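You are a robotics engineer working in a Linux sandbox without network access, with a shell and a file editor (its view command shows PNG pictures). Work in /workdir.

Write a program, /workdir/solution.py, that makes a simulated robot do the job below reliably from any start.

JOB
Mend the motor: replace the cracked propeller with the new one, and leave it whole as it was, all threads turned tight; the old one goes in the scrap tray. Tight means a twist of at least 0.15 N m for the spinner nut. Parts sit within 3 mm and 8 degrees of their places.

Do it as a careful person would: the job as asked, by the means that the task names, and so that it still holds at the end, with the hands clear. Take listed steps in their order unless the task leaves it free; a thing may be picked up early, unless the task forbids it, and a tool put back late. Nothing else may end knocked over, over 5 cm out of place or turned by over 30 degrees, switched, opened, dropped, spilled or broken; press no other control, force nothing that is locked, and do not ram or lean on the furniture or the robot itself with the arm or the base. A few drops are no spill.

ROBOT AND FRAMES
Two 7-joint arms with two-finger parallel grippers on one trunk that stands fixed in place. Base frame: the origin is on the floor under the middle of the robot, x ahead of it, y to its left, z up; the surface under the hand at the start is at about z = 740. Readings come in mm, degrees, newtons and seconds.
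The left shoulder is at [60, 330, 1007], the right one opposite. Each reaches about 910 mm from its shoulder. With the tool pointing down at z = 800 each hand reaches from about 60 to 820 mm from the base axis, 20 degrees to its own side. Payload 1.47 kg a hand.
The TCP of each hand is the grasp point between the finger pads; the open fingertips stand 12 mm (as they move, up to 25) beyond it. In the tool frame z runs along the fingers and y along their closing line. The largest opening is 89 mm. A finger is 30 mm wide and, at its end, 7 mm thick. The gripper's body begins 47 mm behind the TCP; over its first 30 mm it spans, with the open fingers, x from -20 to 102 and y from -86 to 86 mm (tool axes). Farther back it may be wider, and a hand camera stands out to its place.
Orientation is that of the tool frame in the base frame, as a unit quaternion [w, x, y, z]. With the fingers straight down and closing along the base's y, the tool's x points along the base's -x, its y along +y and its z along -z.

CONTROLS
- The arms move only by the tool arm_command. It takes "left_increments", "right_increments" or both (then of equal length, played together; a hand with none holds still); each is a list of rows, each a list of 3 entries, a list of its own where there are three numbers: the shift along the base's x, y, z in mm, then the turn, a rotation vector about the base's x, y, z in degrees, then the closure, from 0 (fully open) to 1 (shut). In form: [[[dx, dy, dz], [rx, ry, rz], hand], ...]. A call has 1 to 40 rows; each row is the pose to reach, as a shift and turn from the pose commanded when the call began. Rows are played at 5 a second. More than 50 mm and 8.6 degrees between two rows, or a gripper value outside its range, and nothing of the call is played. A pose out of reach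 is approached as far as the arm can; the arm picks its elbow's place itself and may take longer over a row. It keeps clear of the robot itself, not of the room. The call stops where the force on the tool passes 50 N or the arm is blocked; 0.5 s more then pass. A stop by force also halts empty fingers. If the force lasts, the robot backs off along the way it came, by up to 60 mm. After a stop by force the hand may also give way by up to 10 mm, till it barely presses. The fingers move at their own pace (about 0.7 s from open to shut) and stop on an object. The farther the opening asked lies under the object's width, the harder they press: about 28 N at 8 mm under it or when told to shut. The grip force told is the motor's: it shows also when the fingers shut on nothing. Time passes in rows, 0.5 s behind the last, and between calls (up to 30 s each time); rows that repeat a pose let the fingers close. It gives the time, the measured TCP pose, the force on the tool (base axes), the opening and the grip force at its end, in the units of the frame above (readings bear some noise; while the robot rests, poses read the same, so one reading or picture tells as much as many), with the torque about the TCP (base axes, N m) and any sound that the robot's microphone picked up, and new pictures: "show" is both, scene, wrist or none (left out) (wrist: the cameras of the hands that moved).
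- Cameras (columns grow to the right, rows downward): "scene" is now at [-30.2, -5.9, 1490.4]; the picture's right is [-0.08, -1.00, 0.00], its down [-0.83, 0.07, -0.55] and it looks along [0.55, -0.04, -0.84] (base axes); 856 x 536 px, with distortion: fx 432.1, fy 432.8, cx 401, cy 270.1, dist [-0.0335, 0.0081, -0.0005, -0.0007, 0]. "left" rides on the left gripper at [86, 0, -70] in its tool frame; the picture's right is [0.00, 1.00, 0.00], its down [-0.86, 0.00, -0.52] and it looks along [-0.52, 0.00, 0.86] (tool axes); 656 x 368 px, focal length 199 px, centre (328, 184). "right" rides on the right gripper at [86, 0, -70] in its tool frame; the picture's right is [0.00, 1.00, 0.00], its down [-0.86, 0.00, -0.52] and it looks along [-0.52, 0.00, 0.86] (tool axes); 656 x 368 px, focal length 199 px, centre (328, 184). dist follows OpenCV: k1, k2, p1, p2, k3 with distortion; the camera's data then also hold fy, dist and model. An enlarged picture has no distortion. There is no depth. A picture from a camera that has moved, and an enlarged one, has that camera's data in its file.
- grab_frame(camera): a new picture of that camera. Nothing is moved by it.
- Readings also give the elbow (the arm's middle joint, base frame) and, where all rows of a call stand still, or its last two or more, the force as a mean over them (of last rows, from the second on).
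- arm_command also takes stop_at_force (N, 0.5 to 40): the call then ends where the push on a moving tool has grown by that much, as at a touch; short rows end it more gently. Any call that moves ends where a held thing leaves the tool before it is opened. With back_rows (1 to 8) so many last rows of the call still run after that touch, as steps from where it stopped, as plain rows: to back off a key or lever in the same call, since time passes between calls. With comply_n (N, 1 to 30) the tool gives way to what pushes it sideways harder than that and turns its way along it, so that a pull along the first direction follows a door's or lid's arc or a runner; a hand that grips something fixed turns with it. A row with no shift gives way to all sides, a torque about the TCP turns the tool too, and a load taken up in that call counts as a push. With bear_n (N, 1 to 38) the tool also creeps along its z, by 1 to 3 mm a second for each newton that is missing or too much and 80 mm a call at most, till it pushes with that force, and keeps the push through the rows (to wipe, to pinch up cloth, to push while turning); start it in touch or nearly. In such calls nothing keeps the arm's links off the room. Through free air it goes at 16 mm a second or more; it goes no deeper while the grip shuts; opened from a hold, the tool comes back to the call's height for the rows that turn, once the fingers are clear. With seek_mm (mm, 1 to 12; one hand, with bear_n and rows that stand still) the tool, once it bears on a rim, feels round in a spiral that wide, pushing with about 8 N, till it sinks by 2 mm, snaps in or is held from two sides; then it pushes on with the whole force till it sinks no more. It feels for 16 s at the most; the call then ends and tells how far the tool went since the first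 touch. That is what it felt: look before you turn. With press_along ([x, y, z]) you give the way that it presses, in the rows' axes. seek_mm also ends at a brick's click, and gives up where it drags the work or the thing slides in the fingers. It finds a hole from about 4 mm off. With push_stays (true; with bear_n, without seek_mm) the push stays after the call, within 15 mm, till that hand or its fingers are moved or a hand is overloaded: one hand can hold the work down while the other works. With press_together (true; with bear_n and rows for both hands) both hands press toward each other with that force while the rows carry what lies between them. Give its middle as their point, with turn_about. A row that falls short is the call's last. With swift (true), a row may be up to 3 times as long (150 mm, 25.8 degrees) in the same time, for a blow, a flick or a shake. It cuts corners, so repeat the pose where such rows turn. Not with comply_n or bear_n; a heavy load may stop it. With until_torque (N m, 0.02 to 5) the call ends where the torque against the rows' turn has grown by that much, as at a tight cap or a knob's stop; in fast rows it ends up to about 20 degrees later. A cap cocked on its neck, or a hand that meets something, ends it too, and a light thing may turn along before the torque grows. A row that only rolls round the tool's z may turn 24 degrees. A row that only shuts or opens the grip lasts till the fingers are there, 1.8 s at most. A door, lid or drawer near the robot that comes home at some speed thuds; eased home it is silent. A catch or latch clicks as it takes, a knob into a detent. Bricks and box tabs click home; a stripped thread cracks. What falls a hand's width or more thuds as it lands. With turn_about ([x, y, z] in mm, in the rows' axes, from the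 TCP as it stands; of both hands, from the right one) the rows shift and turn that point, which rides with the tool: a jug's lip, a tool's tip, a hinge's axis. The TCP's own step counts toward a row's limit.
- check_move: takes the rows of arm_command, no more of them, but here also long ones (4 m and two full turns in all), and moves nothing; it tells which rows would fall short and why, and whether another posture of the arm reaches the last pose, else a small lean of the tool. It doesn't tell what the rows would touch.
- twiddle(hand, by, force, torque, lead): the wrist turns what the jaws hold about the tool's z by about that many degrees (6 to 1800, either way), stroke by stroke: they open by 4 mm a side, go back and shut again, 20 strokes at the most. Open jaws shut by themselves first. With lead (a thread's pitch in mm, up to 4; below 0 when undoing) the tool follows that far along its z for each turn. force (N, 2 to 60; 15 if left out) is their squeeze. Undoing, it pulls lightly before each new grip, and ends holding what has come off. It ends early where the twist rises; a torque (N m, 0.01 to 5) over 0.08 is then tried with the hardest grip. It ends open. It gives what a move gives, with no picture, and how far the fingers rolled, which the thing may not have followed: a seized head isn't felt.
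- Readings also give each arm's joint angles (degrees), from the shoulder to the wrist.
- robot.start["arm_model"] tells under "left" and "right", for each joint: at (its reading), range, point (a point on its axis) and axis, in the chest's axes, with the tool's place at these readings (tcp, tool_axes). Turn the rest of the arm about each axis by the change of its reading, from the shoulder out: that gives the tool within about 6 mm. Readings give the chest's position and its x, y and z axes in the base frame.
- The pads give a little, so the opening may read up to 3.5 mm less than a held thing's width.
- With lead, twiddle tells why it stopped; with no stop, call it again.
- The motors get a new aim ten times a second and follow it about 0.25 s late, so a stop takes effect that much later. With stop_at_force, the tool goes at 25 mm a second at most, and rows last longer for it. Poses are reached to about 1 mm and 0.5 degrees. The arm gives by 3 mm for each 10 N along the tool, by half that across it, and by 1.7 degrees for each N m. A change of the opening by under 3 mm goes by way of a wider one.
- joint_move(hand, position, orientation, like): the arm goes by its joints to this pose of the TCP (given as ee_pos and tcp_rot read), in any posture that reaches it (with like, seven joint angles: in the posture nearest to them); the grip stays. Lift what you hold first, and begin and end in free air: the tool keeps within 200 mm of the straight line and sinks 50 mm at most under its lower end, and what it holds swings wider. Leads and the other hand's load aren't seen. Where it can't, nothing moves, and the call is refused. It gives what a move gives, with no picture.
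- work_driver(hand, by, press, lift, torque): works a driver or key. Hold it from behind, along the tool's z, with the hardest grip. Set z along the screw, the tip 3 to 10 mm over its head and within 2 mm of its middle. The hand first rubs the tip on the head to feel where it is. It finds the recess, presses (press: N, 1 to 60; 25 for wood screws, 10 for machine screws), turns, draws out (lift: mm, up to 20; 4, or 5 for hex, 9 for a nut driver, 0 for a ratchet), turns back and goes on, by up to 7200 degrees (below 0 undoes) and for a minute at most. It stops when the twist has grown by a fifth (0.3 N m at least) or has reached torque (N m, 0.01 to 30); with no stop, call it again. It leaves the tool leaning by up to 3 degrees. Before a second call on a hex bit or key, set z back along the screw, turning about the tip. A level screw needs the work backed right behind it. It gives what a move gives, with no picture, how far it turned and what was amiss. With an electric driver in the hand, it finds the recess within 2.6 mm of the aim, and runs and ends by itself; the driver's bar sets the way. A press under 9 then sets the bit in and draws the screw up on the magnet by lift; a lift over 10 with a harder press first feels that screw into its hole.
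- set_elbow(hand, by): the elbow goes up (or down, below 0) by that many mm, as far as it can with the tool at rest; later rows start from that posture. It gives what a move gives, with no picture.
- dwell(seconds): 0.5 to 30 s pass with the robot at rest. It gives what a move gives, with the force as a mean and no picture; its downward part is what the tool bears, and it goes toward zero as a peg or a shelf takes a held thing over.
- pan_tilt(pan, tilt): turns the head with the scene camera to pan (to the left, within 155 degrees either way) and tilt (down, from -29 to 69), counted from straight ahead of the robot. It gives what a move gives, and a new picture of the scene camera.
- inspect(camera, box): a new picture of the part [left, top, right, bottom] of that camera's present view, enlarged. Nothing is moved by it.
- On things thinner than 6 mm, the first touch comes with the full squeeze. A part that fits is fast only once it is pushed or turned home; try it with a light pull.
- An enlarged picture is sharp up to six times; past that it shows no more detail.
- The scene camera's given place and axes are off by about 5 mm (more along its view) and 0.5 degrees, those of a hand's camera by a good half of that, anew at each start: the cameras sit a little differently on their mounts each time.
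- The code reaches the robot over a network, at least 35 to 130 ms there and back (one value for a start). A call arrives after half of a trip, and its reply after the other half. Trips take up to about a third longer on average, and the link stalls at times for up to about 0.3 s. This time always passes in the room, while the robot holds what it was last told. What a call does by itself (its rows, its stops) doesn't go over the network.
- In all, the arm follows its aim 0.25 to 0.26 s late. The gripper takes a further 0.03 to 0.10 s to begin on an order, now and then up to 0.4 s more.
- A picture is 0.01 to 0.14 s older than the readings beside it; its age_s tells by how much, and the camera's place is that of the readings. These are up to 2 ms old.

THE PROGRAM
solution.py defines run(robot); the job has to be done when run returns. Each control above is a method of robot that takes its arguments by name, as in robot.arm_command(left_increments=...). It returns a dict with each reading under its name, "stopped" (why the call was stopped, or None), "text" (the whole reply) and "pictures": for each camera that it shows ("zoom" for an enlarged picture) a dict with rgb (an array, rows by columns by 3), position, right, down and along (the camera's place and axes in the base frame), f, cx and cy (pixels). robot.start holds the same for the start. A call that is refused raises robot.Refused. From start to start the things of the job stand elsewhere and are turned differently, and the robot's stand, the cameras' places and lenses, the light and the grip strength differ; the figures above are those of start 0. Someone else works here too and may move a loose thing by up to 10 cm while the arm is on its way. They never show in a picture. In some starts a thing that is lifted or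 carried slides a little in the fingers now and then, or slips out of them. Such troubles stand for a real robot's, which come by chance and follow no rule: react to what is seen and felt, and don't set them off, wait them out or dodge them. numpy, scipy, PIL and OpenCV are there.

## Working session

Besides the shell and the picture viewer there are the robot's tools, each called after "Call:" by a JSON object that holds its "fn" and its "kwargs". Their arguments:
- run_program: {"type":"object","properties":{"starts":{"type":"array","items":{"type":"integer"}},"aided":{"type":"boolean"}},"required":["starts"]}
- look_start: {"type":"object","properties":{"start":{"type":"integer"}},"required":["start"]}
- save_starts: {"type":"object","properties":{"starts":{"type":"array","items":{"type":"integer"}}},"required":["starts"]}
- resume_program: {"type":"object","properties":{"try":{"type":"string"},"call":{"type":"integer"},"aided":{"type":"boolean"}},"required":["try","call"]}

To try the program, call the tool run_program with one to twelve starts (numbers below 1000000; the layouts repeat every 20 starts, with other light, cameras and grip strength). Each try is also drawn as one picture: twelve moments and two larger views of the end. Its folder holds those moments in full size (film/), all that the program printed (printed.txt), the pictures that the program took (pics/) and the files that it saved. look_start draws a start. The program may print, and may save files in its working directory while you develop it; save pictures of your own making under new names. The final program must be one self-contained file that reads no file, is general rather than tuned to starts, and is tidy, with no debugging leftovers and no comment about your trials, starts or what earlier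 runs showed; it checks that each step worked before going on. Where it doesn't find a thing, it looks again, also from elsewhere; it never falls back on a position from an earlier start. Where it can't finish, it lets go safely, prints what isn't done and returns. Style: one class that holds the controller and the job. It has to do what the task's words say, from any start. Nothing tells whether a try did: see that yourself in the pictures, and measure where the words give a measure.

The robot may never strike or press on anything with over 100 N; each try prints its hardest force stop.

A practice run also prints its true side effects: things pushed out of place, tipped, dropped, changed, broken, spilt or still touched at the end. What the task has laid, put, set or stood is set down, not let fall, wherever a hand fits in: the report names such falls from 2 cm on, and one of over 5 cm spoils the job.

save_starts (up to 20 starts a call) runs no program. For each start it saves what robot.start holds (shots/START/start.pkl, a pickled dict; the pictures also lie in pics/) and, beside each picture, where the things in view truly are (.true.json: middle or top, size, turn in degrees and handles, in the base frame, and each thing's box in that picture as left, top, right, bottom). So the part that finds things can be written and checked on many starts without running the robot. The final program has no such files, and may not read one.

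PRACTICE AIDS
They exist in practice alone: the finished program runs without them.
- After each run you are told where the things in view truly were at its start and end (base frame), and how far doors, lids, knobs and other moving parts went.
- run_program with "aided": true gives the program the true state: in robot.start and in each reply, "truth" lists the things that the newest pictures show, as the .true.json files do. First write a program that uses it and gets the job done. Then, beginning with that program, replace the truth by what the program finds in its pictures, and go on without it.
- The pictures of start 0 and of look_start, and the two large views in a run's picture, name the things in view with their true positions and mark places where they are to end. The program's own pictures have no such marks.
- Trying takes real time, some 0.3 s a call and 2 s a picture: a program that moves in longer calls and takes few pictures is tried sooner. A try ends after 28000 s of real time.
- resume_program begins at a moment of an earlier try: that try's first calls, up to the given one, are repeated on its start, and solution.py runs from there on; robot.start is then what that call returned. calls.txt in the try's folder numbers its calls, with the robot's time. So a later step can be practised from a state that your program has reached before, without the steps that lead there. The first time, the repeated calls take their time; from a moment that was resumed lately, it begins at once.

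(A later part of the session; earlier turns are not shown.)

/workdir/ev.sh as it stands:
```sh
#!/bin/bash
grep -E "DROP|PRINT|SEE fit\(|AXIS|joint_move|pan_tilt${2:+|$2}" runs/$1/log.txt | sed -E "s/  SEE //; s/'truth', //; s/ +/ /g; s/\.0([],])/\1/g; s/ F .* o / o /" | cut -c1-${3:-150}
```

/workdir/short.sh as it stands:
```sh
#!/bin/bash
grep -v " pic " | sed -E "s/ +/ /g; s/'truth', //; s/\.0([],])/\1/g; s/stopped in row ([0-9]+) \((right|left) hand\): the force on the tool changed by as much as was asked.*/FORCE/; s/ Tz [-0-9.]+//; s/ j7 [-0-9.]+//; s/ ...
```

```bash
cd /workdir; cat dev_wrap.py; cat ex.py; cat off.py; ./ev.sh 023_start220 | head -60
```

```text
import pickle, time
LOG=open('log.txt','w')
np.set_printoptions(suppress=True,linewidth=200,precision=2)
def log(*a): _print(*a,file=LOG,flush=True)
_print=print
def print(*a): _print(*a); log('PRINT',*a)
NAMES={'nut':'spinner nut','tray':'scrap tray','stand':'spinner nut'}
class Dev(PropellerJob):
    n=0; k=0; truth={}; tag=''
    def call(s,control,**a):
        s.k+=1
        try: r=super().call(control,**a)
        except s.robot.Refused as e: log('REFUSED',control,e); raise
        for o in r.get('truth') or []: s.truth[o['name']]=o
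        if control in('grab_frame','inspect'): return r
        h=s.hand; y,t=s.attitude(s.axes)
        ex=[l[:420] for l in r['text'].split('\n') if l and not l.startswith(('left_','right_','t:','chest','head pan','truth')) and 'joints allow' not in l]
        log('#%d'%s.k,control if control!='arm_command' else 'mv',{k:v for k,v in a.items() if 'incr' not in k and k not in('hand','position','orientation','like')} or '',h[0],r.get('t'),s.tcp,'y%.1f'%y,t[:2].round(1),'F',r.get(h+'_wrist_force'),'Tz',r.get(h+'_torque',[0]*3)[2],'o',s.opening,r.get(h+'_gripper_force'),'j7',s.state[h+'_joint angles'][6],ex or '')
        return r
    def develop(s,cam,p):
        s.n+=1; q=dict(p); q['png']=cv2.imencode('.png',q.pop('rgb')[:,:,::-1])[1]
        q.update(truth={o['name']:o for o in s.state.get('truth') or []},hand=s.hand,cam=cam,tcp=s.tcp,R=s.axes,mount=s.mount,shift=s.shift[cam].copy(),white=None if cam not in s.white else s.white[cam].copy(),opening=s.opening)
        pickle.dump(q,open('d%03d_%s.pkl'%(s.n,s.tag+('_scene' if cam=='scene' else '')),'wb'))
        log('  pic',s.n,cam,p['rgb'].shape[:2],p['f'])
        return super().develop(cam,p)
    def cmp(s,what,thing,q):
        t=s.truth.get(NAMES.get(thing,thing))
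        log('  SEE',what,thing,q,'%.2f'%getattr(s,'score',0),'' if t is None else ('truth',t['centre'],t['yaw'],t['tilt']),'' if t is None or q is None else 'ERR %s %.1f'%((q[:3]-t['centre']).round(1),s.blade_angle(q[3]-t['yaw']))); return q
    def match(s,v,thing,*a,**k): return s.cmp('match',thing,super().match(v,thing,*a,**k))
    def fit_blades(s,v,p): q=s.cmp('fit','new propeller',super().fit_blades(v,p)); log('     q',np.array(getattr(s,'fit',0))); return q
    def fit_nut(s,*a): q=super().fit_nut(*a); return s.cmp('fit(%s lie %.2f kn %s at %s)'%(''.join(x[0] for x in a[1:]),s.other,s.kn,a[0][:2].round()),'nut',q)
    def attempt(s,step):
        s.tag=step.__name__; log('STEP',s.tag); ok=super().attempt(step)
        return ok
    def locate_motor(s):
        super().locate_motor(); log('AXIS',s.hand,s.axis,s.blade_yaw,s.table,s.mount,s.shift[s.hand],s.shift['scene'])
def run(robot):
    j=Dev(robot); j.run(); j.call('grab_frame',camera='scene')
    log('END',[(n,t['centre'],t['yaw'],t['tilt']) for n,t in j.truth.items() if n in('spinner nut','new propeller','cracked propeller','scrap tray')])
import sys,pickle,cv2,glob,numpy as np
def load(f):
    q=pickle.load(open(f,'rb')); q['rgb']=cv2.imdecode(q['png'],1)[:,:,::-1].copy(); return q
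def sheet(ims,cols,out,scale=1.0):
    ims=[cv2.resize(i,None,fx=scale,fy=scale,interpolation=cv2.INTER_AREA) for i in ims]
    H=max(i.shape[0] for i in ims); W=max(i.shape[1] for i in ims); M=np.zeros((-(-len(ims)//cols)*H,cols*W,3),np.uint8)
    for k,i in enumerate(ims): M[k//cols*H:k//cols*H+i.shape[0],k%cols*W:k%cols*W+i.shape[1]]=i
    cv2.imwrite(out,M[:,:,::-1])
if __name__=='__main__':
    ims=[]
    for f in sys.argv[4:]:
        i=load(f)['rgb']; i=cv2.resize(i,(656,int(656*i.shape[0]/i.shape[1])),interpolation=cv2.INTER_AREA); cv2.putText(i,f[5:-4],(4,16),0,0.6,(255,255,0),2); ims.append(i)
    sheet(ims,int(sys.argv[2]),sys.argv[1],float(sys.argv[3]))
import pickle,json,glob,time,re,numpy as np,cv2,importlib,sys
from ex import load,sheet
np.set_printoptions(suppress=True,linewidth=200,precision=2)
src=open('core.py').read()
src=src.replace("        return best[1]","        self.score=best[0]; return best[1]")
exec(src)
class Fake:
    def __init__(s,start): s.start=start
S0=pickle.load(open('shots/0/start.pkl','rb'))
def job(): return PropellerJob(Fake(S0))
def view(j,p,cam):
    if 'tcp' in p:
        j.state[j.hand+'_ee_pos']=p['tcp']; q=Rotation.from_matrix(p['R']).as_quat(); j.state[j.hand+'_tcp_rot']=[q[3],*q[:3]]
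    return j.develop(cam,p)
def load_view(f,j=None):
    p=load(f); j=j or job(); j.use(p['hand']); j.mount=p['mount']; j.shift[p['cam']]=p['shift']
    if p.get('white') is not None: j.white[p['cam']]=p['white'].copy()
    return j,view(j,p,p['cam']),p
def replay(run):
    """yield (file, job, view, p) for all pictures of a run in order, keeping the white balance"""
    j=job()
    for f in sorted(glob.glob(run+'/d[0-9]*.pkl')):
        try: j,v,p=load_view(f,j)
        except Exception as e: print(f,'ERR',repr(e)); continue
        yield f,j,v,p
def centre_spot(v,z=752):
    h,w=v['rgb'].shape[:2]
    d=v['along']+v['right']*(w/2-v['cx'])/v['f']+v['down']*(h/2-v['cy'])/v['f']
    return v['position']+d*(z-v['position'][2])/d[2]
#2 joint_move l 3.4 [ 330.2 580.1 1110.2] y130.2 [ 0. -0.1] o 88.6 0.0 j7 -91.8 
#4 joint_move r 7.6 [ 330.1 -580.4 1110.1] y-130.1 [-0.1 0. ] o 88.9 0.0 j7 -92.2 
AXIS right [464.71 -20.07 747.98] 89.99756450464417 739.7841505411619 [ 1.04 -2.03 -2.27 0.15 -0.3 0.2 ] [ 1.12 0.04 -0.05] [-14.23 -6.77 0. ]
#89 joint_move r 314.2 [ 330.1 -580.1 1110. ] y-130.1 [ 0.1 -0. ] o 30.9 0.2 j7 -92.1 
AXIS left [464.74 -19.98 747.84] 90.17413721124203 739.9 [ 1.31 2.44 -2.11 -0.21 0.02 -0.19] [-0.15 -0.86 0.39] [-14.23 -6.77 0. ]
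fit(l lie 0.26 kn [-0.33] at [ 234. -151.]) nut None 0.08 ([364, -22, 755], -160, 0) 
fit(l lie 0.24 kn [0.89] at [364. -31.]) nut [364.2 -20.75 755.4 0. 0. ] 0.37 ([364, -22, 755], -160, 0) ERR [0.2 1.2 0.4] -20.0
fit( lie 0.33 kn [0.77] at [364. -21.]) nut [364.2 -21. 755.4 0. 0. ] 0.44 ([364, -22, 755], -160, 0) ERR [0.2 1. 0.4] -20.0
DROP slide 13.0
DROP nut [436.1 -18.7 863.9] axis [465. -20.]
PRINT Setback: the nut slipped out of the fingers
#169 joint_move l 472.9 [ 329. 580.8 1110.4] y129.8 [0. 0.3] o 39.8 0.1 j7 -92.5 
fit(l lie 0.40 kn [0.67] at [380. -13.]) nut [383.85 -21.7 752.1 291. 104. ] 0.23 ([384, -21, 752], 7, 106) ERR [-0.1 -0.7 0.1] -76.0
fit(l lie 0.55 kn [0.6] at [380. -10.]) nut [383.6 -21.95 752.1 291. 104. ] 0.18 ([384, -21, 752], 7, 106) ERR [-0.4 -0.9 0.1] -76.0
fit(l lie 0.29 kn [0.87] at [387. 85.]) nut [389.45 94.35 755.4 0. 0. ] 0.45 ([389, 94, 755], 178, 0) ERR [0.4 0.3 0.4] 2.0
fit( lie 0.40 kn [0.81] at [389. 94.]) nut [389.7 94.1 755.4 0. 0. ] 0.50 ([389, 94, 755], 178, 0) ERR [0.7 0.1 0.4] 2.0
DROP nut [436.9 22.6 863.6] axis [465. -20.]
PRINT Setback: the nut slipped out of the fingers
#220 joint_move l 584.6 [ 329.1 579.5 1109.7] y129.9 [0. 0.3] o 40.1 0.1 j7 -92.4 
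fit(l lie 0.35 kn [0.5] at [441. 15.]) nut [440.65 17.35 755.4 0. 0. ] 0.36 ([440, 21, 763], -84, 0) ERR [ 0.6 -3.6 -7.6] 84.0
fit( lie 0.43 kn [-0.15, 0.38] at [441. 17.]) nut None 0.34 ([440, 21, 763], -84, 0) 
fit(l lie 0.32 kn [0.47] at [441. 15.]) nut [440.65 16.85 755.4 0. 0. ] 0.32 ([440, 21, 763], -84, 0) ERR [ 0.6 -4.1 -7.6] 84.0
fit( lie 0.42 kn [-0.15, 0.43] at [441. 17.]) nut None 0.32 ([440, 21, 763], -84, 0) 
fit(l lie 0.35 kn [0.37, -0.19] at [441. 17.]) nut None 0.31 ([440, 21, 763], -84, 0) 
fit(l lie 0.05 kn [] at [465. 119.]) nut None 0.01 ([440, 21, 763], -84, 0) 
fit(l lie 0.31 kn [-0.34, -0.31] at [439. 17.]) nut None 0.30 ([440, 21, 763], -84, 0) 
fit(l lie 0.22 kn [] at [ 433. -127.]) nut None 0.16 ([440, 21, 763], -84, 0) 
fit(l lie 0.19 kn [] at [ 387. -129.]) nut None 0.03 ([440, 21, 763], -84, 0) 
fit(l lie 0.18 kn [] at [ 549. -129.]) nut None 0.13 ([440, 21, 763], -84, 0) 
fit(l lie 0.27 kn [-0.43] at [ 567. -155.]) nut None 0.15 ([440, 21, 763], -84, 0) 
fit(l lie 0.21 kn [] at [ 241. -183.]) nut None 0.06 ([440, 21, 763], -84, 0) 
fit(l lie 0.32 kn [-0.78, -0.42] at [437. 28.]) nut None 0.40 ([440, 21, 763], -84, 0) 
fit(l lie 0.13 kn [] at [ 475. -132.]) nut None 0.03 ([440, 21, 763], -84, 0) 
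fit(l lie 0.14 kn [] at [ 431. -132.]) nut None -0.19 ([440, 21, 763], -84, 0) 
fit(l lie 0.19 kn [] at [ 531. -134.]) nut None 0.20 ([440, 21, 763], -84, 0) 
fit(l lie 0.13 kn [] at [ 401. -134.]) nut None 0.12 ([440, 21, 763], -84, 0) 
fit(l lie 0.25 kn [0.07] at [ 665. -116.]) nut None 0.03 ([440, 21, 763], -84, 0) 
fit(l lie 0.34 kn [-0.17, -0.2] at [319. 136.]) nut None 0.31 ([440, 21, 763], -84, 0) 
fit(l lie 0.28 kn [-0.11, -0.06] at [613. 166.]) nut None 0.25 ([440, 21, 763], -84, 0) 
fit(l lie 0.28 kn [-0.51] at [ 385. -198.]) nut None 0.11 ([440, 21, 763], -84, 0) 
fit(l lie 0.30 kn [-0.26, -0.03] at [437. 8.]) nut None 0.31 ([440, 21, 763], -84, 0) 
fit(l lie 0.22 kn [] at [ 433. -128.]) nut None 0.18 ([440, 21, 763], -84, 0) 
fit(l lie 0.20 kn [] at [ 401. -128.]) nut None 0.04 ([440, 21, 763], -84, 0) 
fit(l lie 0.22 kn [] at [ 561. -146.]) nut None 0.13 ([440, 21, 763], -84, 0) 
fit(l lie 0.22 kn [-0.37] at [ 569. -198.]) nut None 0.16 ([440, 21, 763], -84, 0) 
fit(l lie 0.22 kn [-0.48] at [665. 114.]) nut None 0.04 ([440, 21, 763], -84, 0) 
fit(l lie 0.35 kn [-0.22, -0.16] at [ 265. -184.]) nut None 0.35 ([440, 21, 763], -84, 0) 
#288 joint_move l 723.7 [ 329.8 580.4 1110.1] y130.2 [-0.1 -0.2] o 88.8 0.0 j7 -91.5 
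fit(s lie 0.40 kn [0.75] at [456. 22.]) nut [451.75 20.5 755.4 0. 0. ] 0.54 ([440, 21, 763], -84, 0) ERR [11.8 -0.5 -7.6] 84.0
fit(l lie 0.32 kn [-0.44, -0.31] at [440. 14.]) nut None 0.31 ([440, 21, 763], -84, 0) 
fit(l lie 0.05 kn [] at [478. 104.]) nut None 0.01 ([440, 21, 763], -84, 0) 
fit(l lie 0.04 kn [] at [446. 118.]) nut None 0.01 ([440, 21, 763], -84, 0) 
fit(l lie 0.36 kn [0.05, 0.09] at [582. -64.]) nut None 0.37 ([440, 21, 763], -84, 0) 
fit(l lie 0.32 kn [-0.35, -0.22] at [438. 16.]) nut None 0.36 ([440, 21, 763], -84, 0) 
fit(l lie 0.21 kn [] at [ 446. -128.]) nut None 0.16 ([440, 21, 763], -84, 0) 
fit(l lie 0.18 kn [] at [ 404. -128.]) nut None 0.03 ([440, 21, 763], -84, 0) 
fit(l lie 0.19 kn [] at [ 368. -128.]) nut None 0.05 ([440, 21, 763], -84, 0) 
fit(l lie 0.21 kn [] at [ 532. -130.]) nut None 0.10 ([440, 21, 763], -84, 0) 
fit(l lie 0.25 kn [-0.34] at [ 652. -180.]) nut None 0.18 ([440, 21, 763], -84, 0) 
fit(l lie 0.32 kn [-0.25, -0.43] at [437. 28.]) nut None 0.40 ([440, 21, 763], -84, 0) 
```

```bash
cd /workdir; for s in 223 227 239; do echo == $s; ./ev.sh 023_start$s | grep -v "nut None" | head -40; done; grep -l leant runs/023*/log.txt
```

```text
== 223
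#2 joint_move l 3.6 [ 329.9 579.8 1109.8] y129.9 [-0.1 0.3] o 89.1 0.0 j7 -92.5 
#4 joint_move r 7.9 [ 329.8 -579.7 1109.7] y-130.2 [0.2 0.1] o 88.9 0.1 j7 -92.1 
AXIS left [515.07 -19.99 748.16] 90.1094729112529 739.9598005430176 [ 1.46 -0.58 -3.99 0.08 0.13 -0.24] [ 0.25 -0.78 0.39] [3.5 7.97 0. ]
DROP nut [424.8 -20.6 864.6] axis [515. -20.]
PRINT Setback: the nut slipped out of the fingers
#52 joint_move l 257.3 [ 329.6 580.3 1110.4] y129.9 [0.2 0.2] o 39.9 0.1 j7 -92.4 
fit(l lie 0.28 kn [0.55] at [ 513. -106.]) nut [515.07 -83.74 755.6 0. 0. ] 0.44 ([218, 71, 61], -66, 0) ERR [ 297.1 -154.7 694.6] 66.0
fit(l lie 0.29 kn [0.52] at [ 513. -106.]) nut [515.32 -83.49 755.6 0. 0. ] 0.44 ([218, 71, 61], -66, 0) ERR [ 297.3 -154.5 694.6] 66.0
fit(l lie 0.28 kn [0.56] at [ 513. -106.]) nut [515.07 -83.74 755.6 0. 0. ] 0.44 ([218, 71, 61], -66, 0) ERR [ 297.1 -154.7 694.6] 66.0
fit(l lie 0.28 kn [0.62] at [ 513. -106.]) nut [515.32 -84.24 755.6 0. 0. ] 0.43 ([218, 71, 61], -66, 0) ERR [ 297.3 -155.2 694.6] 66.0
fit(l lie 0.28 kn [0.59] at [ 513. -106.]) nut [515.32 -83.99 755.6 0. 0. ] 0.44 ([218, 71, 61], -66, 0) ERR [ 297.3 -155. 694.6] 66.0
fit(l lie 0.28 kn [0.6] at [ 513. -106.]) nut [515.32 -83.49 755.6 0. 0. ] 0.44 ([218, 71, 61], -66, 0) ERR [ 297.3 -154.5 694.6] 66.0
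PRINT Setback: the nut is not found
#266 joint_move l 714.3 [ 330.3 580.1 1110.3] y129.9 [-0.1 -0. ] o 88.9 0.1 j7 -91.8 
fit(l lie 0.28 kn [0.59] at [ 513. -106.]) nut [515.07 -84.24 755.6 0. 0. ] 0.44 ([218, 71, 61], -66, 0) ERR [ 297.1 -155.2 694.6] 66.0
fit(l lie 0.28 kn [0.49] at [ 513. -106.]) nut [515.57 -83.49 755.6 0. 0. ] 0.44 ([218, 71, 61], -66, 0) ERR [ 297.6 -154.5 694.6] 66.0
fit(l lie 0.28 kn [0.59] at [ 513. -106.]) nut [515.32 -83.99 755.6 0. 0. ] 0.44 ([218, 71, 61], -66, 0) ERR [ 297.3 -155. 694.6] 66.0
fit(l lie 0.35 kn [-0.02, 0.59] at [523. -38.]) nut [524.07 -57.49 755.6 0. 0. ] 0.29 ([218, 71, 61], -66, 0) ERR [ 306.1 -128.5 694.6] 66.0
fit(l lie 0.30 kn [0.6] at [ 513. -106.]) nut [514.82 -83.99 755.6 0. 0. ] 0.44 ([218, 71, 61], -66, 0) ERR [ 296.8 -155. 694.6] 66.0
fit(l lie 0.37 kn [-0.08, 0.52] at [523. -40.]) nut [523.82 -57.49 755.6 0. 0. ] 0.28 ([218, 71, 61], -66, 0) ERR [ 305.8 -128.5 694.6] 66.0
PRINT Setback: the nut is not found
#419 joint_move l 1051.5 [ 329.4 580.2 1110.1] y129.8 [-0. 0.1] o 54.4 0.3 j7 -92.5 
fit(l lie 0.28 kn [0.54] at [ 513. -106.]) nut [515.32 -83.24 755.6 0. 0. ] 0.44 ([218, 71, 61], -66, 0) ERR [ 297.3 -154.2 694.6] 66.0
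fit(l lie 0.29 kn [0.61] at [ 513. -106.]) nut [515.07 -83.99 755.6 0. 0. ] 0.43 ([218, 71, 61], -66, 0) ERR [ 297.1 -155. 694.6] 66.0
fit(l lie 0.28 kn [0.51] at [ 513. -106.]) nut [515.32 -83.74 755.6 0. 0. ] 0.44 ([218, 71, 61], -66, 0) ERR [ 297.3 -154.7 694.6] 66.0
fit(l lie 0.28 kn [0.59] at [ 513. -106.]) nut [515.07 -83.99 755.6 0. 0. ] 0.44 ([218, 71, 61], -66, 0) ERR [ 297.1 -155. 694.6] 66.0
fit(l lie 0.29 kn [0.57] at [ 515. -106.]) nut [515.32 -83.74 755.6 0. 0. ] 0.44 ([218, 71, 61], -66, 0) ERR [ 297.3 -154.7 694.6] 66.0
fit(l lie 0.36 kn [0.31, 0.54] at [523. -38.]) nut [523.82 -57.49 755.6 0. 0. ] 0.28 ([218, 71, 61], -66, 0) ERR [ 305.8 -128.5 694.6] 66.0
PRINT Setback: the nut is not found
#598 joint_move l 1393.5 [ 329.6 580.1 1109.9] y129.9 [-0. 0.1] o 53.9 0.0 j7 -92.3 
fit(l lie 0.28 kn [0.63] at [ 515. -106.]) nut [515.57 -84.24 755.6 0. 0. ] 0.44 ([218, 71, 61], -66, 0) ERR [ 297.6 -155.2 694.6] 66.0
fit(l lie 0.35 kn [0.15, 0.64] at [524. -38.]) nut [523.82 -57.74 755.6 0. 0. ] 0.28 ([218, 71, 61], -66, 0) ERR [ 305.8 -128.7 694.6] 66.0
fit(l lie 0.28 kn [0.58] at [ 513. -106.]) nut [515.32 -83.74 755.6 0. 0. ] 0.44 ([218, 71, 61], -66, 0) ERR [ 297.3 -154.7 694.6] 66.0
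fit(l lie 0.28 kn [0.58] at [ 515. -106.]) nut [515.32 -83.49 755.6 0. 0. ] 0.43 ([218, 71, 61], -66, 0) ERR [ 297.3 -154.5 694.6] 66.0
fit(l lie 0.28 kn [0.57] at [ 513. -106.]) nut [514.82 -83.49 755.6 0. 0. ] 0.45 ([218, 71, 61], -66, 0) ERR [ 296.8 -154.5 694.6] 66.0
fit(l lie 0.29 kn [0.64] at [ 513. -106.]) nut [515.07 -84.24 755.6 0. 0. ] 0.44 ([218, 71, 61], -66, 0) ERR [ 297.1 -155.2 694.6] 66.0
PRINT Setback: the nut is not found
#781 joint_move l 1756.0 [ 329.7 579.9 1110.2] y129.9 [0. 0.] o 88.4 0.1 j7 -92.0 
fit(l lie 0.29 kn [0.61] at [ 513. -106.]) nut [515.07 -84.24 755.6 0. 0. ] 0.44 ([218, 71, 61], -66, 0) ERR [ 297.1 -155.2 694.6] 66.0
fit(l lie 0.37 kn [-0.08, 0.5] at [523. -38.]) nut [524.07 -57.49 755.6 0. 0. ] 0.28 ([218, 71, 61], -66, 0) ERR [ 306.1 -128.5 694.6] 66.0
== 227
#2 joint_move l 3.6 [ 330.1 580.4 1109.8] y129.9 [-0.2 0.2] o 88.5 0.0 j7 -92.5 
#4 joint_move r 7.8 [ 329.9 -580. 1109.9] y-129.9 [-0. 0.3] o 89.0 0.0 j7 -92.3 
AXIS right [414.98 -19.82 748.13] 89.84109061999854 739.9311199885082 [-3.7 2.76 -2.72 0.02 -0.1 0.25] [-0.7 0.21 0.18] [-10.3 -7.19 0. ]
DROP nut [356.7 -20.1 864.5] axis [415. -20.]
PRINT Setback: the nut slipped out of the fingers
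#45 joint_move r 244.2 [ 329.6 -579.8 1109.9] y-129.9 [0. 0.] o 40.1 0.1 j7 -92.4 
fit(r lie 0.52 kn [0.7] at [271. -88.]) nut [268.7 -94.85 752.3 222. 104. ] 0.26 ([269, -96, 752], -14, 101) ERR [-0.3 1.2 0.3] 56.0
fit(r lie 0.54 kn [0.66] at [275. -91.]) nut [268.95 -96.1 752.3 222. 104. ] 0.29 ([269, -96, 752], -14, 101) ERR [-0.1 -0.1 0.3] 56.0
fit(r lie 0.47 kn [0.7] at [318. 34.]) nut [316.4 20.6 752.3 270. 104. ] 0.21 ([316, 19, 752], 33, 101) ERR [0.4 1.6 0.3] 57.0
PRINT Setback: the arm stopped short: out of reach
PRINT While letting go: the nut slipped out of the fingers
fit(r lie 0.28 kn [0.66] at [ 415. -104.]) nut [414.73 -83.07 755.6 0. 0. ] 0.42 ([134, -193, 752], 93, 101) ERR [280.7 109.9 3.6] 87.0
fit(r lie 0.28 kn [0.7] at [ 415. -104.]) nut [414.73 -83.57 755.6 0. 0. ] 0.41 ([134, -193, 752], 93, 101) ERR [280.7 109.4 3.6] 87.0
fit(r lie 0.28 kn [0.63] at [ 415. -104.]) nut [414.48 -83.57 755.6 0. 0. ] 0.42 ([134, -193, 752], 93, 101) ERR [280.5 109.4 3.6] 87.0
fit(r lie 0.28 kn [0.66] at [ 413. -104.]) nut [414.23 -83.57 755.6 0. 0. ] 0.42 ([134, -193, 752], 93, 101) ERR [280.2 109.4 3.6] 87.0
fit(r lie 0.28 kn [0.69] at [ 415. -104.]) nut [414.73 -83.57 755.6 0. 0. ] 0.42 ([134, -193, 752], 93, 101) ERR [280.7 109.4 3.6] 87.0
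fit(r lie 0.28 kn [0.69] at [ 415. -104.]) nut [414.73 -83.82 755.6 0. 0. ] 0.42 ([134, -193, 752], 93, 101) ERR [280.7 109.2 3.6] 87.0
PRINT Setback: the nut is not found
#226 joint_move r 643.2 [ 330.3 -580.5 1110.2] y-130.1 [-0.2 0.1] o 88.3 0.0 j7 -92.1 
fit(r lie 0.28 kn [0.69] at [ 415. -104.]) nut [414.48 -82.82 755.6 0. 0. ] 0.41 ([134, -193, 752], 93, 101) ERR [280.5 110.2 3.6] 87.0
fit(r lie 0.28 kn [0.62] at [ 413. -104.]) nut [414.48 -82.82 755.6 0. 0. ] 0.42 ([134, -193, 752], 93, 101) ERR [280.5 110.2 3.6] 87.0
fit(r lie 0.28 kn [0.65] at [ 413. -104.]) nut [414.23 -83.82 755.6 0. 0. ] 0.42 ([134, -193, 752], 93, 101) ERR [280.2 109.2 3.6] 87.0
fit(r lie 0.28 kn [0.57] at [ 415. -104.]) nut [414.73 -82.57 755.6 0. 0. ] 0.41 ([134, -193, 752], 93, 101) ERR [280.7 110.4 3.6] 87.0
fit(r lie 0.28 kn [0.66] at [ 413. -104.]) nut [414.48 -83.82 755.6 0. 0. ] 0.42 ([134, -193, 752], 93, 101) ERR [280.5 109.2 3.6] 87.0
fit(r lie 0.28 kn [0.61] at [ 413. -104.]) nut [414.48 -83.57 755.6 0. 0. ] 0.41 ([134, -193, 752], 93, 101) ERR [280.5 109.4 3.6] 87.0
PRINT Setback: the nut is not found
#365 joint_move r 972.2 [ 329.3 -580.7 1110.7] y-129.8 [0. 0.] o 88.9 0.1 j7 -92.9 
fit(r lie 0.28 kn [0.67] at [ 415. -104.]) nut [414.73 -82.82 755.6 0. 0. ] 0.40 ([134, -193, 752], 93, 101) ERR [280.7 110.2 3.6] 87.0
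fit(r lie 0.28 kn [0.69] at [ 415. -104.]) nut [414.73 -83.32 755.6 0. 0. ] 0.41 ([134, -193, 752], 93, 101) ERR [280.7 109.7 3.6] 87.0
fit(r lie 0.28 kn [0.69] at [ 413. -104.]) nut [414.48 -83.32 755.6 0. 0. ] 0.42 ([134, -193, 752], 93, 101) ERR [280.5 109.7 3.6] 87.0
fit(r lie 0.28 kn [0.69] at [ 415. -104.]) nut [414.73 -83.32 755.6 0. 0. ] 0.42 ([134, -193, 752], 93, 101) ERR [280.7 109.7 3.6] 87.0
fit(r lie 0.28 kn [0.66] at [ 413. -104.]) nut [414.48 -83.07 755.6 0. 0. ] 0.42 ([134, -193, 752], 93, 101) ERR [280.5 109.9 3.6] 87.0
fit(r lie 0.28 kn [0.63] at [ 415. -104.]) nut [414.73 -83.32 755.6 0. 0. ] 0.41 ([134, -193, 752], 93, 101) ERR [280.7 109.7 3.6] 87.0
PRINT Setback: the nut is not found
#494 joint_move r 1238.5 [ 331.3 -579.7 1110.2] y-129.9 [-0.2 -0.1] o 88.4 0.1 j7 -92.5 
fit(r lie 0.28 kn [0.73] at [ 415. -104.]) nut [414.73 -84.07 755.6 0. 0. ] 0.41 ([134, -193, 752], 93, 101) ERR [280.7 108.9 3.6] 87.0
fit(r lie 0.28 kn [0.67] at [ 415. -104.]) nut [414.73 -83.07 755.6 0. 0. ] 0.41 ([134, -193, 752], 93, 101) ERR [280.7 109.9 3.6] 87.0
fit(r lie 0.28 kn [0.72] at [ 413. -104.]) nut [414.48 -83.32 755.6 0. 0. ] 0.41 ([134, -193, 752], 93, 101) ERR [280.5 109.7 3.6] 87.0
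fit(r lie 0.28 kn [0.69] at [ 415. -102.]) nut [414.73 -83.57 755.6 0. 0. ] 0.42 ([134, -193, 752], 93, 101) ERR [280.7 109.4 3.6] 87.0
fit(r lie 0.28 kn [0.63] at [ 415. -104.]) nut [414.73 -82.82 755.6 0. 0. ] 0.41 ([134, -193, 752], 93, 101) ERR [280.7 110.2 3.6] 87.0
== 239
#2 joint_move l 3.6 [ 329.9 579.9 1110.1] y129.9 [-0.1 -0. ] o 88.7 0.1 j7 -92.2 
#4 joint_move r 7.2 [ 329.5 -580. 1110. ] y-130.1 [0.2 0.2] o 88.7 0.1 j7 -92.1 
AXIS right [564.9 29.84 748.02] 89.91449281332 739.8220661688474 [-1.75 -0.88 0.82 0.18 -0.13 -0.06] [0.97 0.53 0.12] [-5.08 -6.77 0. ]
DROP nut [541.5 29.4 863.7] axis [565. 30.]
PRINT Setback: the nut slipped out of the fingers
#45 joint_move r 243.3 [ 329.2 -580.9 1108.7] y-130.1 [-0.1 0. ] o 40.0 0.2 j7 -92.1 
fit(r lie 0.29 kn [0.62] at [565. -60.]) nut [565.15 -34.66 755.1 0. 0. ] 0.41 ([198, -13, 58], 122, 101) ERR [367.1 -21.7 697.1] 58.0
fit(r lie 0.29 kn [0.65] at [565. -60.]) nut [565.15 -34.66 755.1 0. 0. ] 0.42 ([198, -13, 58], 122, 101) ERR [367.1 -21.7 697.1] 58.0
fit(r lie 0.29 kn [0.67] at [565. -60.]) nut [564.9 -34.66 755.1 0. 0. ] 0.43 ([198, -13, 58], 122, 101) ERR [366.9 -21.7 697.1] 58.0
fit(r lie 0.37 kn [-0.05, 0.52] at [553. 143.]) nut [551.65 119.34 755.1 0. 0. ] 0.24 ([198, -13, 58], 122, 101) ERR [353.6 132.3 697.1] 58.0
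#141 joint_move r 453.0 [ 329.9 -580.2 1109.6] y-130.1 [ 0.1 -0. ] o 88.8 0.0 j7 -92.0 
AXIS left [564.84 29.91 748.38] 90.02180163265714 739.6 [-0.64 -1.09 3.21 0.25 -0.09 0.03] [ 0.22 -0.85 1.07] [-5.08 -6.77 0. ]
fit(l lie 0.28 kn [0.51] at [565. -60.]) nut [564.84 -34.59 755.1 0. 0. ] 0.44 ([198, -13, 58], 122, 101) ERR [366.8 -21.6 697.1] 58.0
fit(l lie 0.29 kn [0.51] at [565. -60.]) nut [565.09 -34.59 755.1 0. 0. ] 0.44 ([198, -13, 58], 122, 101) ERR [367.1 -21.6 697.1] 58.0
PRINT Setback: the nut is not found
#229 joint_move l 627.5 [ 329.5 579.9 1110.1] y129.9 [ 0.3 -0. ] o 88.8 0.0 j7 -92.1 
fit(l lie 0.29 kn [0.51] at [565. -60.]) nut [565.59 -34.59 755.1 0. 0. ] 0.43 ([198, -13, 58], 122, 101) ERR [367.6 -21.6 697.1] 58.0
#308 joint_move l 817.2 [ 329.9 579.7 1109.6] y130.1 [-0.2 0.2] o 88.8 0.1 j7 -92.2 
#311 pan_tilt {'pan': 0, 'tilt': 55} l 822.9 [ 329.8 579.7 1109.3] y130.1 [-0. 0.1] o 88.8 0.0 j7 -92.1 
#321 pan_tilt {'pan': 25, 'tilt': 55} l 847.1 [ 329.8 579.7 1109.3] y130.1 [-0. 0.1] o 88.8 0.0 j7 -92.1 
#331 pan_tilt {'pan': -25, 'tilt': 55} l 868.9 [ 329.8 579.7 1109.3] y130.1 [-0. 0.1] o 88.8 0.1 j7 -92.1 
PRINT Setback: not found: nut
#342 joint_move l 888.9 [ 329.8 579.7 1109.3] y130.1 [-0. 0.1] o 88.8 0.0 j7 -92.1 
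fit(l lie 0.29 kn [0.5] at [565. -60.]) nut [564.59 -34.59 755.1 0. 0. ] 0.43 ([198, -13, 58], 122, 101) ERR [366.6 -21.6 697.1] 58.0
#422 joint_move l 1045.3 [ 329.9 580. 1109.3] y129.9 [ 0.2 -0.1] o 89.0 0.1 j7 -92.3 
#432 pan_tilt {'pan': 0, 'tilt': 55} l 1061.5 [ 329.8 580.1 1109.5] y129.9 [ 0.2 -0.1] o 89.0 0.1 j7 -92.2 
#442 pan_tilt {'pan': 25, 'tilt': 55} l 1081.7 [ 329.8 580.1 1109.5] y129.9 [ 0.2 -0.1] o 89.0 0.1 j7 -92.2 
#448 pan_tilt {'pan': -25, 'tilt': 55} l 1093.0 [ 329.8 580.1 1109.5] y129.9 [ 0.2 -0.1] o 89.0 0.1 j7 -92.2 
PRINT Setback: not found: nut
#458 joint_move l 1108.7 [ 329.8 580.1 1109.5] y129.9 [ 0.2 -0.1] o 89.0 0.0 j7 -92.2 
fit(l lie 0.28 kn [0.53] at [565. -60.]) nut [565.34 -34.59 755.1 0. 0. ] 0.43 ([198, -13, 58], 122, 101) ERR [367.3 -21.6 697.1] 58.0
fit(l lie 0.28 kn [0.54] at [565. -60.]) nut [565.34 -35.09 755.1 0. 0. ] 0.44 ([198, -13, 58], 122, 101) ERR [367.3 -22.1 697.1] 58.0
fit(l lie 0.29 kn [0.54] at [565. -60.]) nut [565.34 -34.59 755.1 0. 0. ] 0.43 ([198, -13, 58], 122, 101) ERR [367.3 -21.6 697.1] 58.0
#605 joint_move l 1382.3 [ 329.8 579.7 1110.1] y129.9 [-0.2 -0.2] o 88.4 0.0 j7 -91.7 
#614 pan_tilt {'pan': 0, 'tilt': 55} l 1394.7 [ 330.1 579.7 1110. ] y129.9 [-0.2 -0.2] o 88.4 0.2 j7 -91.6 
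#624 pan_tilt {'pan': 25, 'tilt': 55} l 1413.8 [ 330.1 579.7 1110. ] y129.9 [-0.2 -0.2] o 88.4 0.0 j7 -91.6 
#632 pan_tilt {'pan': -25, 'tilt': 55} l 1428.3 [ 330.1 579.7 1110. ] y129.9 [-0.2 -0.2] o 88.4 0.1 j7 -91.6 
PRINT Setback: not found: nut
#644 joint_move l 1452.2 [ 330.2 579.6 1109.5] y129.9 [-0.2 -0.2] o 88.4 0.0 j7 -91.6 
fit(l lie 0.28 kn [0.54] at [565. -60.]) nut [564.84 -34.84 755.1 0. 0. ] 0.44 ([198, -13, 58], 122, 101) ERR [366.8 -21.8 697.1] 58.0
```

```bash
cd /workdir; for r in runs/020_* runs/021_*; do if grep -q "Setback" $r/log.txt; then echo == $r; grep -B3 -E "PRINT Setback" $r/log.txt | ./short.sh 200 | head -24; fi; done | cut -c1-190 | head -90
```

```text
== runs/020_start200
#120 mv r 372.1 [365.7 -20.3 854.8] y-90.0 [0. 0.2] F [0.3, -1, 0.2] o 25.3 28.0 
#121 mv r 374.7 [464.1 -19.1 853.9] y-40.1 [0.1 0. ] F [-0.7, 0.1, -0.5] o 0.0 19.7 ['stopped in row 9 (right hand): the held thing left the tool; the commanded pose is now the measured one'
#122 mv r 376.2 [464. -19.1 853.9] y-40.1 [0.1 0. ] F [0.1, 0.5, -0.4] o 0.0 20.0 
PRINT Setback: the nut slipped out of the fingers
--
#151 mv r 421.7 [353.9 -5.3 855.8] y-90.2 [-0.2 -0.2] F [0.7, -0.3, 0.6] o 25.5 28.2 
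#152 mv r 423.6 [435.1 -16.6 856.9] y-54.3 [-0.2 -0.1] F [0.8, -0.6, -0.3] o 0.4 20.2 ['stopped in row 7 (right hand): the held thing left the tool; the commanded pose is now the measured on
#153 mv r 425.0 [433.6 -15.2 857.5] y-54.3 [-0.1 -0.1] F [0, -0.4, 0.7] o 0.4 19.9 
PRINT Setback: the nut slipped out of the fingers
== runs/020_start201
#57 mv r 269.6 [ 375.7 -129.8 854.9] y-270.0 [-0.2 0.2] F [0.6, 0.6, -0.6] o 21.7 27.7 
#58 mv r 271.4 [ 373.8 -129.2 786.6] y-270.0 [-0.2 0.2] F [0, -0.8, -0.7] o 21.7 27.2 
#59 mv {sf: 3} r 273.1 [ 375.2 -129.9 782.1] y-270.0 [-0.2 0.2] F [-0.5, 0.1, 0.5] o 21.7 28.2 ["FORCE
PRINT Setback: there is no free spot for the nut
--
#76 mv r 309.0 [335.2 130.6 964.5] y-270.2 [0. 0.] F [0, -0.4, 0.3] o 18.9 27.8 
#77 mv r 310.4 [350.3 106.1 965.4] y-250.2 [ 0.1 -0.2] F [-0.7, -0.3, -0.2] o 0.0 23.2 ['heard: thud', 'stopped in row 4 (right hand): the held thing left the tool; the commanded pose is now
#78 mv r 311.8 [349.4 106.5 965.5] y-250.2 [ 0.1 -0.2] F [0.4, 0.3, 0.1] o 0.0 23.1 
PRINT Setback: the nut slipped out of the fingers
== runs/021_start214
#10 joint_move r 23.7 [ 328.4 -581.8 1109.2] y-130.2 [-0.2 0.4] F [-0.4, -0.9, -0.8] o 88.7 0.1 
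 SEE match stand [504.8 -56. 748.2 88. ] 0.56 ([515, -70, 822], -90, 0) ERR [-10.2 14. -73.8] -2.0
PRINT Setback: the hand's camera did not see the stand
--
#17 joint_move r 38.6 [ 330.7 -579.5 1109.7] y-129.9 [-0.2 -0.1] F [0.8, 0.9, -0.3] o 88.7 0.0 
 SEE match stand [504.8 -56. 748.2 88. ] 0.55 ([515, -70, 822], -90, 0) ERR [-10.2 14. -73.8] -2.0
PRINT Setback: the hand's camera did not see the stand
--
#24 joint_move r 52.8 [ 331.3 -580.6 1109.7] y-129.9 [0. 0.1] F [0.5, 0, 0.3] o 88.7 0.1 
 SEE match stand [504.8 -56. 748.2 88. ] 0.55 ([515, -70, 822], -90, 0) ERR [-10.2 14. -73.8] -2.0
PRINT Setback: the hand's camera did not see the stand
--
#31 joint_move r 67.2 [ 331.7 -579. 1110.1] y-129.9 [ 0.1 -0.2] F [0, -0.6, 0] o 88.7 0.0 
 SEE match stand [504.8 -56. 748.2 88. ] 0.56 ([515, -70, 822], -90, 0) ERR [-10.2 14. -73.8] -2.0
PRINT Setback: the hand's camera did not see the stand
--
#76 mv r 294.3 [515.3 -70. 864.9] y40.3 [ 0. -0.3] F [0.2, 0.1, 0.1] o 25.1 20.7 
#77 mv r 298.8 [464.3 59.8 864.1] y-89.7 [0. 0.3] F [-0.4, -0.1, 0.3] o 0.1 16.3 ['stopped in row 19 (right hand): the held thing left the tool; the commanded pose is now the measured one']
#78 mv r 300.2 [464.2 59.9 864.1] y-89.7 [0. 0.2] F [0.8, -0.5, -1.2] o 0.1 16.5 
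PRINT Setback: the nut slipped out of the fingers
--
#131 mv r 408.1 [439.2 -35.8 864.6] y-14.6 [-0.1 -0. ] F [0.6, 0.4, -0.4] o 25.9 20.8 
#132 mv r 411.1 [464.7 60. 864.4] y-89.5 [ 0.5 -0. ] F [-0.5, -0.9, -0.3] o 25.9 20.5 
#133 mv r 413.6 [465.1 60.4 795. ] y-89.8 [0.2 0.1] F [-0.3, -1.2, 3.9] o 0.0 14.9 
== runs/021_start215
#44 mv r 250.7 [ 414.4 -119.4 864.3] y-0.2 [ 0.3 -0.3] F [-0.1, -0.5, -0.7] o 26.1 27.8 
#45 mv r 254.0 [ 316.3 -120.2 864. ] y-89.1 [ 0.2 -0. ] F [1.2, -0.4, -0.2] o 0.1 22.8 ['stopped in row 14 (right hand): the held thing left the tool; the commanded pose is now the measured 
#46 mv r 255.4 [ 316.4 -120.2 864.1] y-89.0 [0.1 0.1] F [0.7, 0.2, -0.4] o 0.1 22.7 
PRINT Setback: the nut slipped out of the fingers
--
#121 mv r 421.4 [244.9 -59.7 864.1] y-89.9 [ 0.1 70.1] F [0.6, 0.4, 1] o 25.9 28.1 
#122 mv r 423.5 [245.4 -59.2 794. ] y-90.0 [ 0. 70.1] F [0.5, -0.5, -0.2] o 0.0 14.8 ['heard: thud', 'stopped in row 6 (right hand): the held thing left the tool; the commanded pose is now t
#123 mv r 425.0 [245.4 -59.3 794.1] y-90.0 [ 0.1 70. ] F [0.4, -0.2, -0.2] o 0.0 15.0 
PRINT Setback: the nut slipped out of the fingers
== runs/021_start218
#40 mv l 231.7 [415.4 -19.3 864. ] y289.8 [-0.2 -0.1] F [0.3, -1, 0.2] o 25.6 27.8 
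#41 mv l 235.7 [351.9 -19.8 863.2] y163.4 [-0.1 -0. ] F [-0.5, -1.3, 0] o 0.1 20.9 ['stopped in row 18 (left hand): the held thing left the tool; the commanded pose is now the measured one']
#42 mv l 237.0 [352. -19.8 863.2] y163.4 [-0.1 0.1] F [0.6, -0.1, 0.1] o 0.1 19.9 
PRINT Setback: the nut slipped out of the fingers
--
#172 mv l 488.4 [315. -20.8 864.1] y90.1 [-0.1 -0.1] F [0.9, 0.3, 0.6] o 25.2 28.5 
#173 mv l 491.9 [410.1 -20.8 864. ] y194.5 [ 0.1 -0.1] F [1.3, 0.3, 0.2] o 0.0 22.4 ['heard: thud', 'stopped in row 15 (left hand): the held thing left the tool; the commanded pose is now th
#174 mv l 493.2 [409.5 -20.8 863.9] y194.4 [ 0.1 -0.1] F [0, 0.1, 0.7] o 0.0 22.8 
PRINT Setback: the nut slipped out of the fingers
```

```bash
cd /workdir; grep -n -B1 "kn \[0.55\] at \[ 513" runs/023_start223/log.txt | head -3; grep -n -B1 "kn \[-0.02, 0.59\]" runs/023_start223/log.txt | head -3; grep -n -B1 "kn \[-0.05, 0.52\]" runs/023_start239/log.txt | head; grep -B14 -A14 "out of reach" runs/023_start227/log.txt | ./short.sh 260 | head -40
```

```text
129-  pic 37 left (368, 656) 1627.0
130:  SEE fit(l lie 0.28 kn [0.55] at [ 513. -106.]) nut [515.07 -83.74 755.6    0.     0.  ] 0.44 ('truth', [218.0, 71.0, 61.0], -66.0, 0) ERR [ 297.1 -154.7  694.6] 66.0
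--
576-  pic 235 left (368, 656) 1220.2
577:  SEE fit(l lie 0.35 kn [-0.02, 0.59] at [523. -38.]) nut [524.07 -57.49 755.6    0.     0.  ] 0.29 ('truth', [218.0, 71.0, 61.0], -66.0, 0) ERR [ 306.1 -128.5  694.6] 66.0
206-  pic 77 right (368, 656) 1785.7
207:  SEE fit(r lie 0.37 kn [-0.05, 0.52] at [553. 143.]) nut [551.65 119.34 755.1    0.     0.  ] 0.24 ('truth', [198.0, -13.0, 58.0], 122.0, 101) ERR [353.6 132.3 697.1] 58.0
#73 mv r 306.7 [314.5 29.7 885.9] y-90.3 [-0.2 -0. ] F [-1.1, -0.2, 0.3] o 38.9 0.0 
#74 mv r 308.4 [315.6 29.3 885.5] y-89.8 [-0.2 -0.2] F [0.1, 0.5, -0.4] o 43.7 0.0 
 SEE fit(r lie 0.47 kn [0.7] at [318. 34.]) nut [316.4 20.6 752.3 270. 104. ] 0.21 ([316, 19, 752], 33, 101) ERR [0.4 1.6 0.3] 57.0
#77 mv r 312.5 [315.6 30. 966.7] y-89.8 [0.1 0.1] F [0.6, 0.1, 0.3] o 43.7 0.1 
#78 mv r 317.1 [316. 17.6 965.9] y-246.6 [0. 0.2] F [0, 0.3, 0.4] o 42.1 0.0 
#79 mv r 318.4 [316.7 16.5 965.5] y-269.8 [0. 0.2] F [0.4, 0, 0] o 42.1 0.0 
#80 mv r 320.1 [316.6 16.4 885.6] y-269.7 [0. 0.2] F [-0.3, 0.2, -0.3] o 42.1 0.0 
#81 mv r 321.8 [316.6 15.7 885.2] y-269.8 [ 0.1 -25. ] F [0.3, 0.4, 0.2] o 42.1 0.1 
#82 mv {sf: 5} r 328.2 [316.2 16.1 771.3] y-269.9 [ 0.2 -24.9] F [-0.2, -0.2, -0.2] o 42.1 0.1 
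#83 mv r 329.4 [316.3 16.2 768. ] y-269.9 [ 0.2 -24.9] F [0.3, 0, 0.9] o 42.1 0.0 
#84 mv r 331.4 [316.7 16.2 769.1] y-269.9 [ 0.1 -25. ] F [0.4, 0.9, 2.5] o 25.3 28.0 
#85 mv r 334.5 [316.2 15.3 863.6] y-269.9 [ 0.1 -24.9] F [0.1, -0.1, -0.8] o 25.3 28.3 
#86 mv r 339.6 [334.4 67.5 863.6] y-226.3 [-0.1 53.8] F [0.4, 0.9, -0.6] o 25.3 28.3 ['right hand out of reach, approached as far as the arm can: row 12 (row 12: the arm would meet the other arm; short by 3.0 mm and 5.0 degrees)']
PRINT Setback: the arm stopped short: out of reach
#87 mv r 343.5 [319.1 2.7 864.3] y-125.9 [-0.1 14.1] F [-0.2, 0.1, -1.3] o 0.0 18.6 ['stopped in row 16 (right hand): the held thing left the tool; the commanded pose is now the measured one']
#88 mv r 344.9 [319. 2.9 864.3] y-125.9 [-0.1 14.1] F [0.5, 0, 0] o 0.0 19.6 
PRINT While letting go: the nut slipped out of the fingers
#89 mv r 346.1 [318.4 3.3 965.8] y-125.9 [-0.2 14.2] F [0.3, 0.6, -0.5] o 0.0 18.7 
#90 mv r 347.7 [415.4 -20.4 965.6] y-90.3 [-0.2 -0.1] F [0.2, 0.2, -0.6] o 0.0 18.3 
#91 mv r 349.5 [415.2 -19. 885.2] y-90.4 [-0.1 -0.1] F [-0.3, 0.8, 0] o 0.0 18.6 
#92 mv r 350.7 [415.2 -19.9 878.7] y-90.4 [-0.1 -0.1] F [0, 0.4, 1] o 0.0 18.8 
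#93 mv {sf: 3} r 356.6 [415.3 -20.4 853.6] y-90.4 [-0.1 -0.1] F [-0.2, -0.3, 0.8] o 0.0 18.7 
#94 mv r 357.4 [414.5 -20.9 885.9] y-90.4 [0. 0.] F [0.1, 0.4, -0.1] o 0.0 18.4 
#95 mv r 358.9 [414.9 -21.2 965.5] y-90.4 [-0.1 -0.1] F [-1.3, -0.1, 0.6] o 0.0 18.3 
#96 mv r 360.1 [319.5 1.2 965. ] y-90.0 [-0.1 0.1] F [0.3, -0.3, -0.2] o 43.6 0.0 
#97 mv r 362.0 [319.2 2. 885.4] y-90.0 [-0.2 0. ] F [-0.6, 0.9, -0.4] o 43.6 0.0 
```

```bash
cd /workdir; python3 ex.py tmp/a.png 2 1.0 runs/023_start223/d037* runs/023_start223/d235* runs/023_start239/d077* runs/023_start220/$(grep -B1 "kn \[-0.15, 0.38\]" runs/023_start220/log.txt | head -1 | awk '{printf "d%03d",$2}')*
```

```text
(no output)
```

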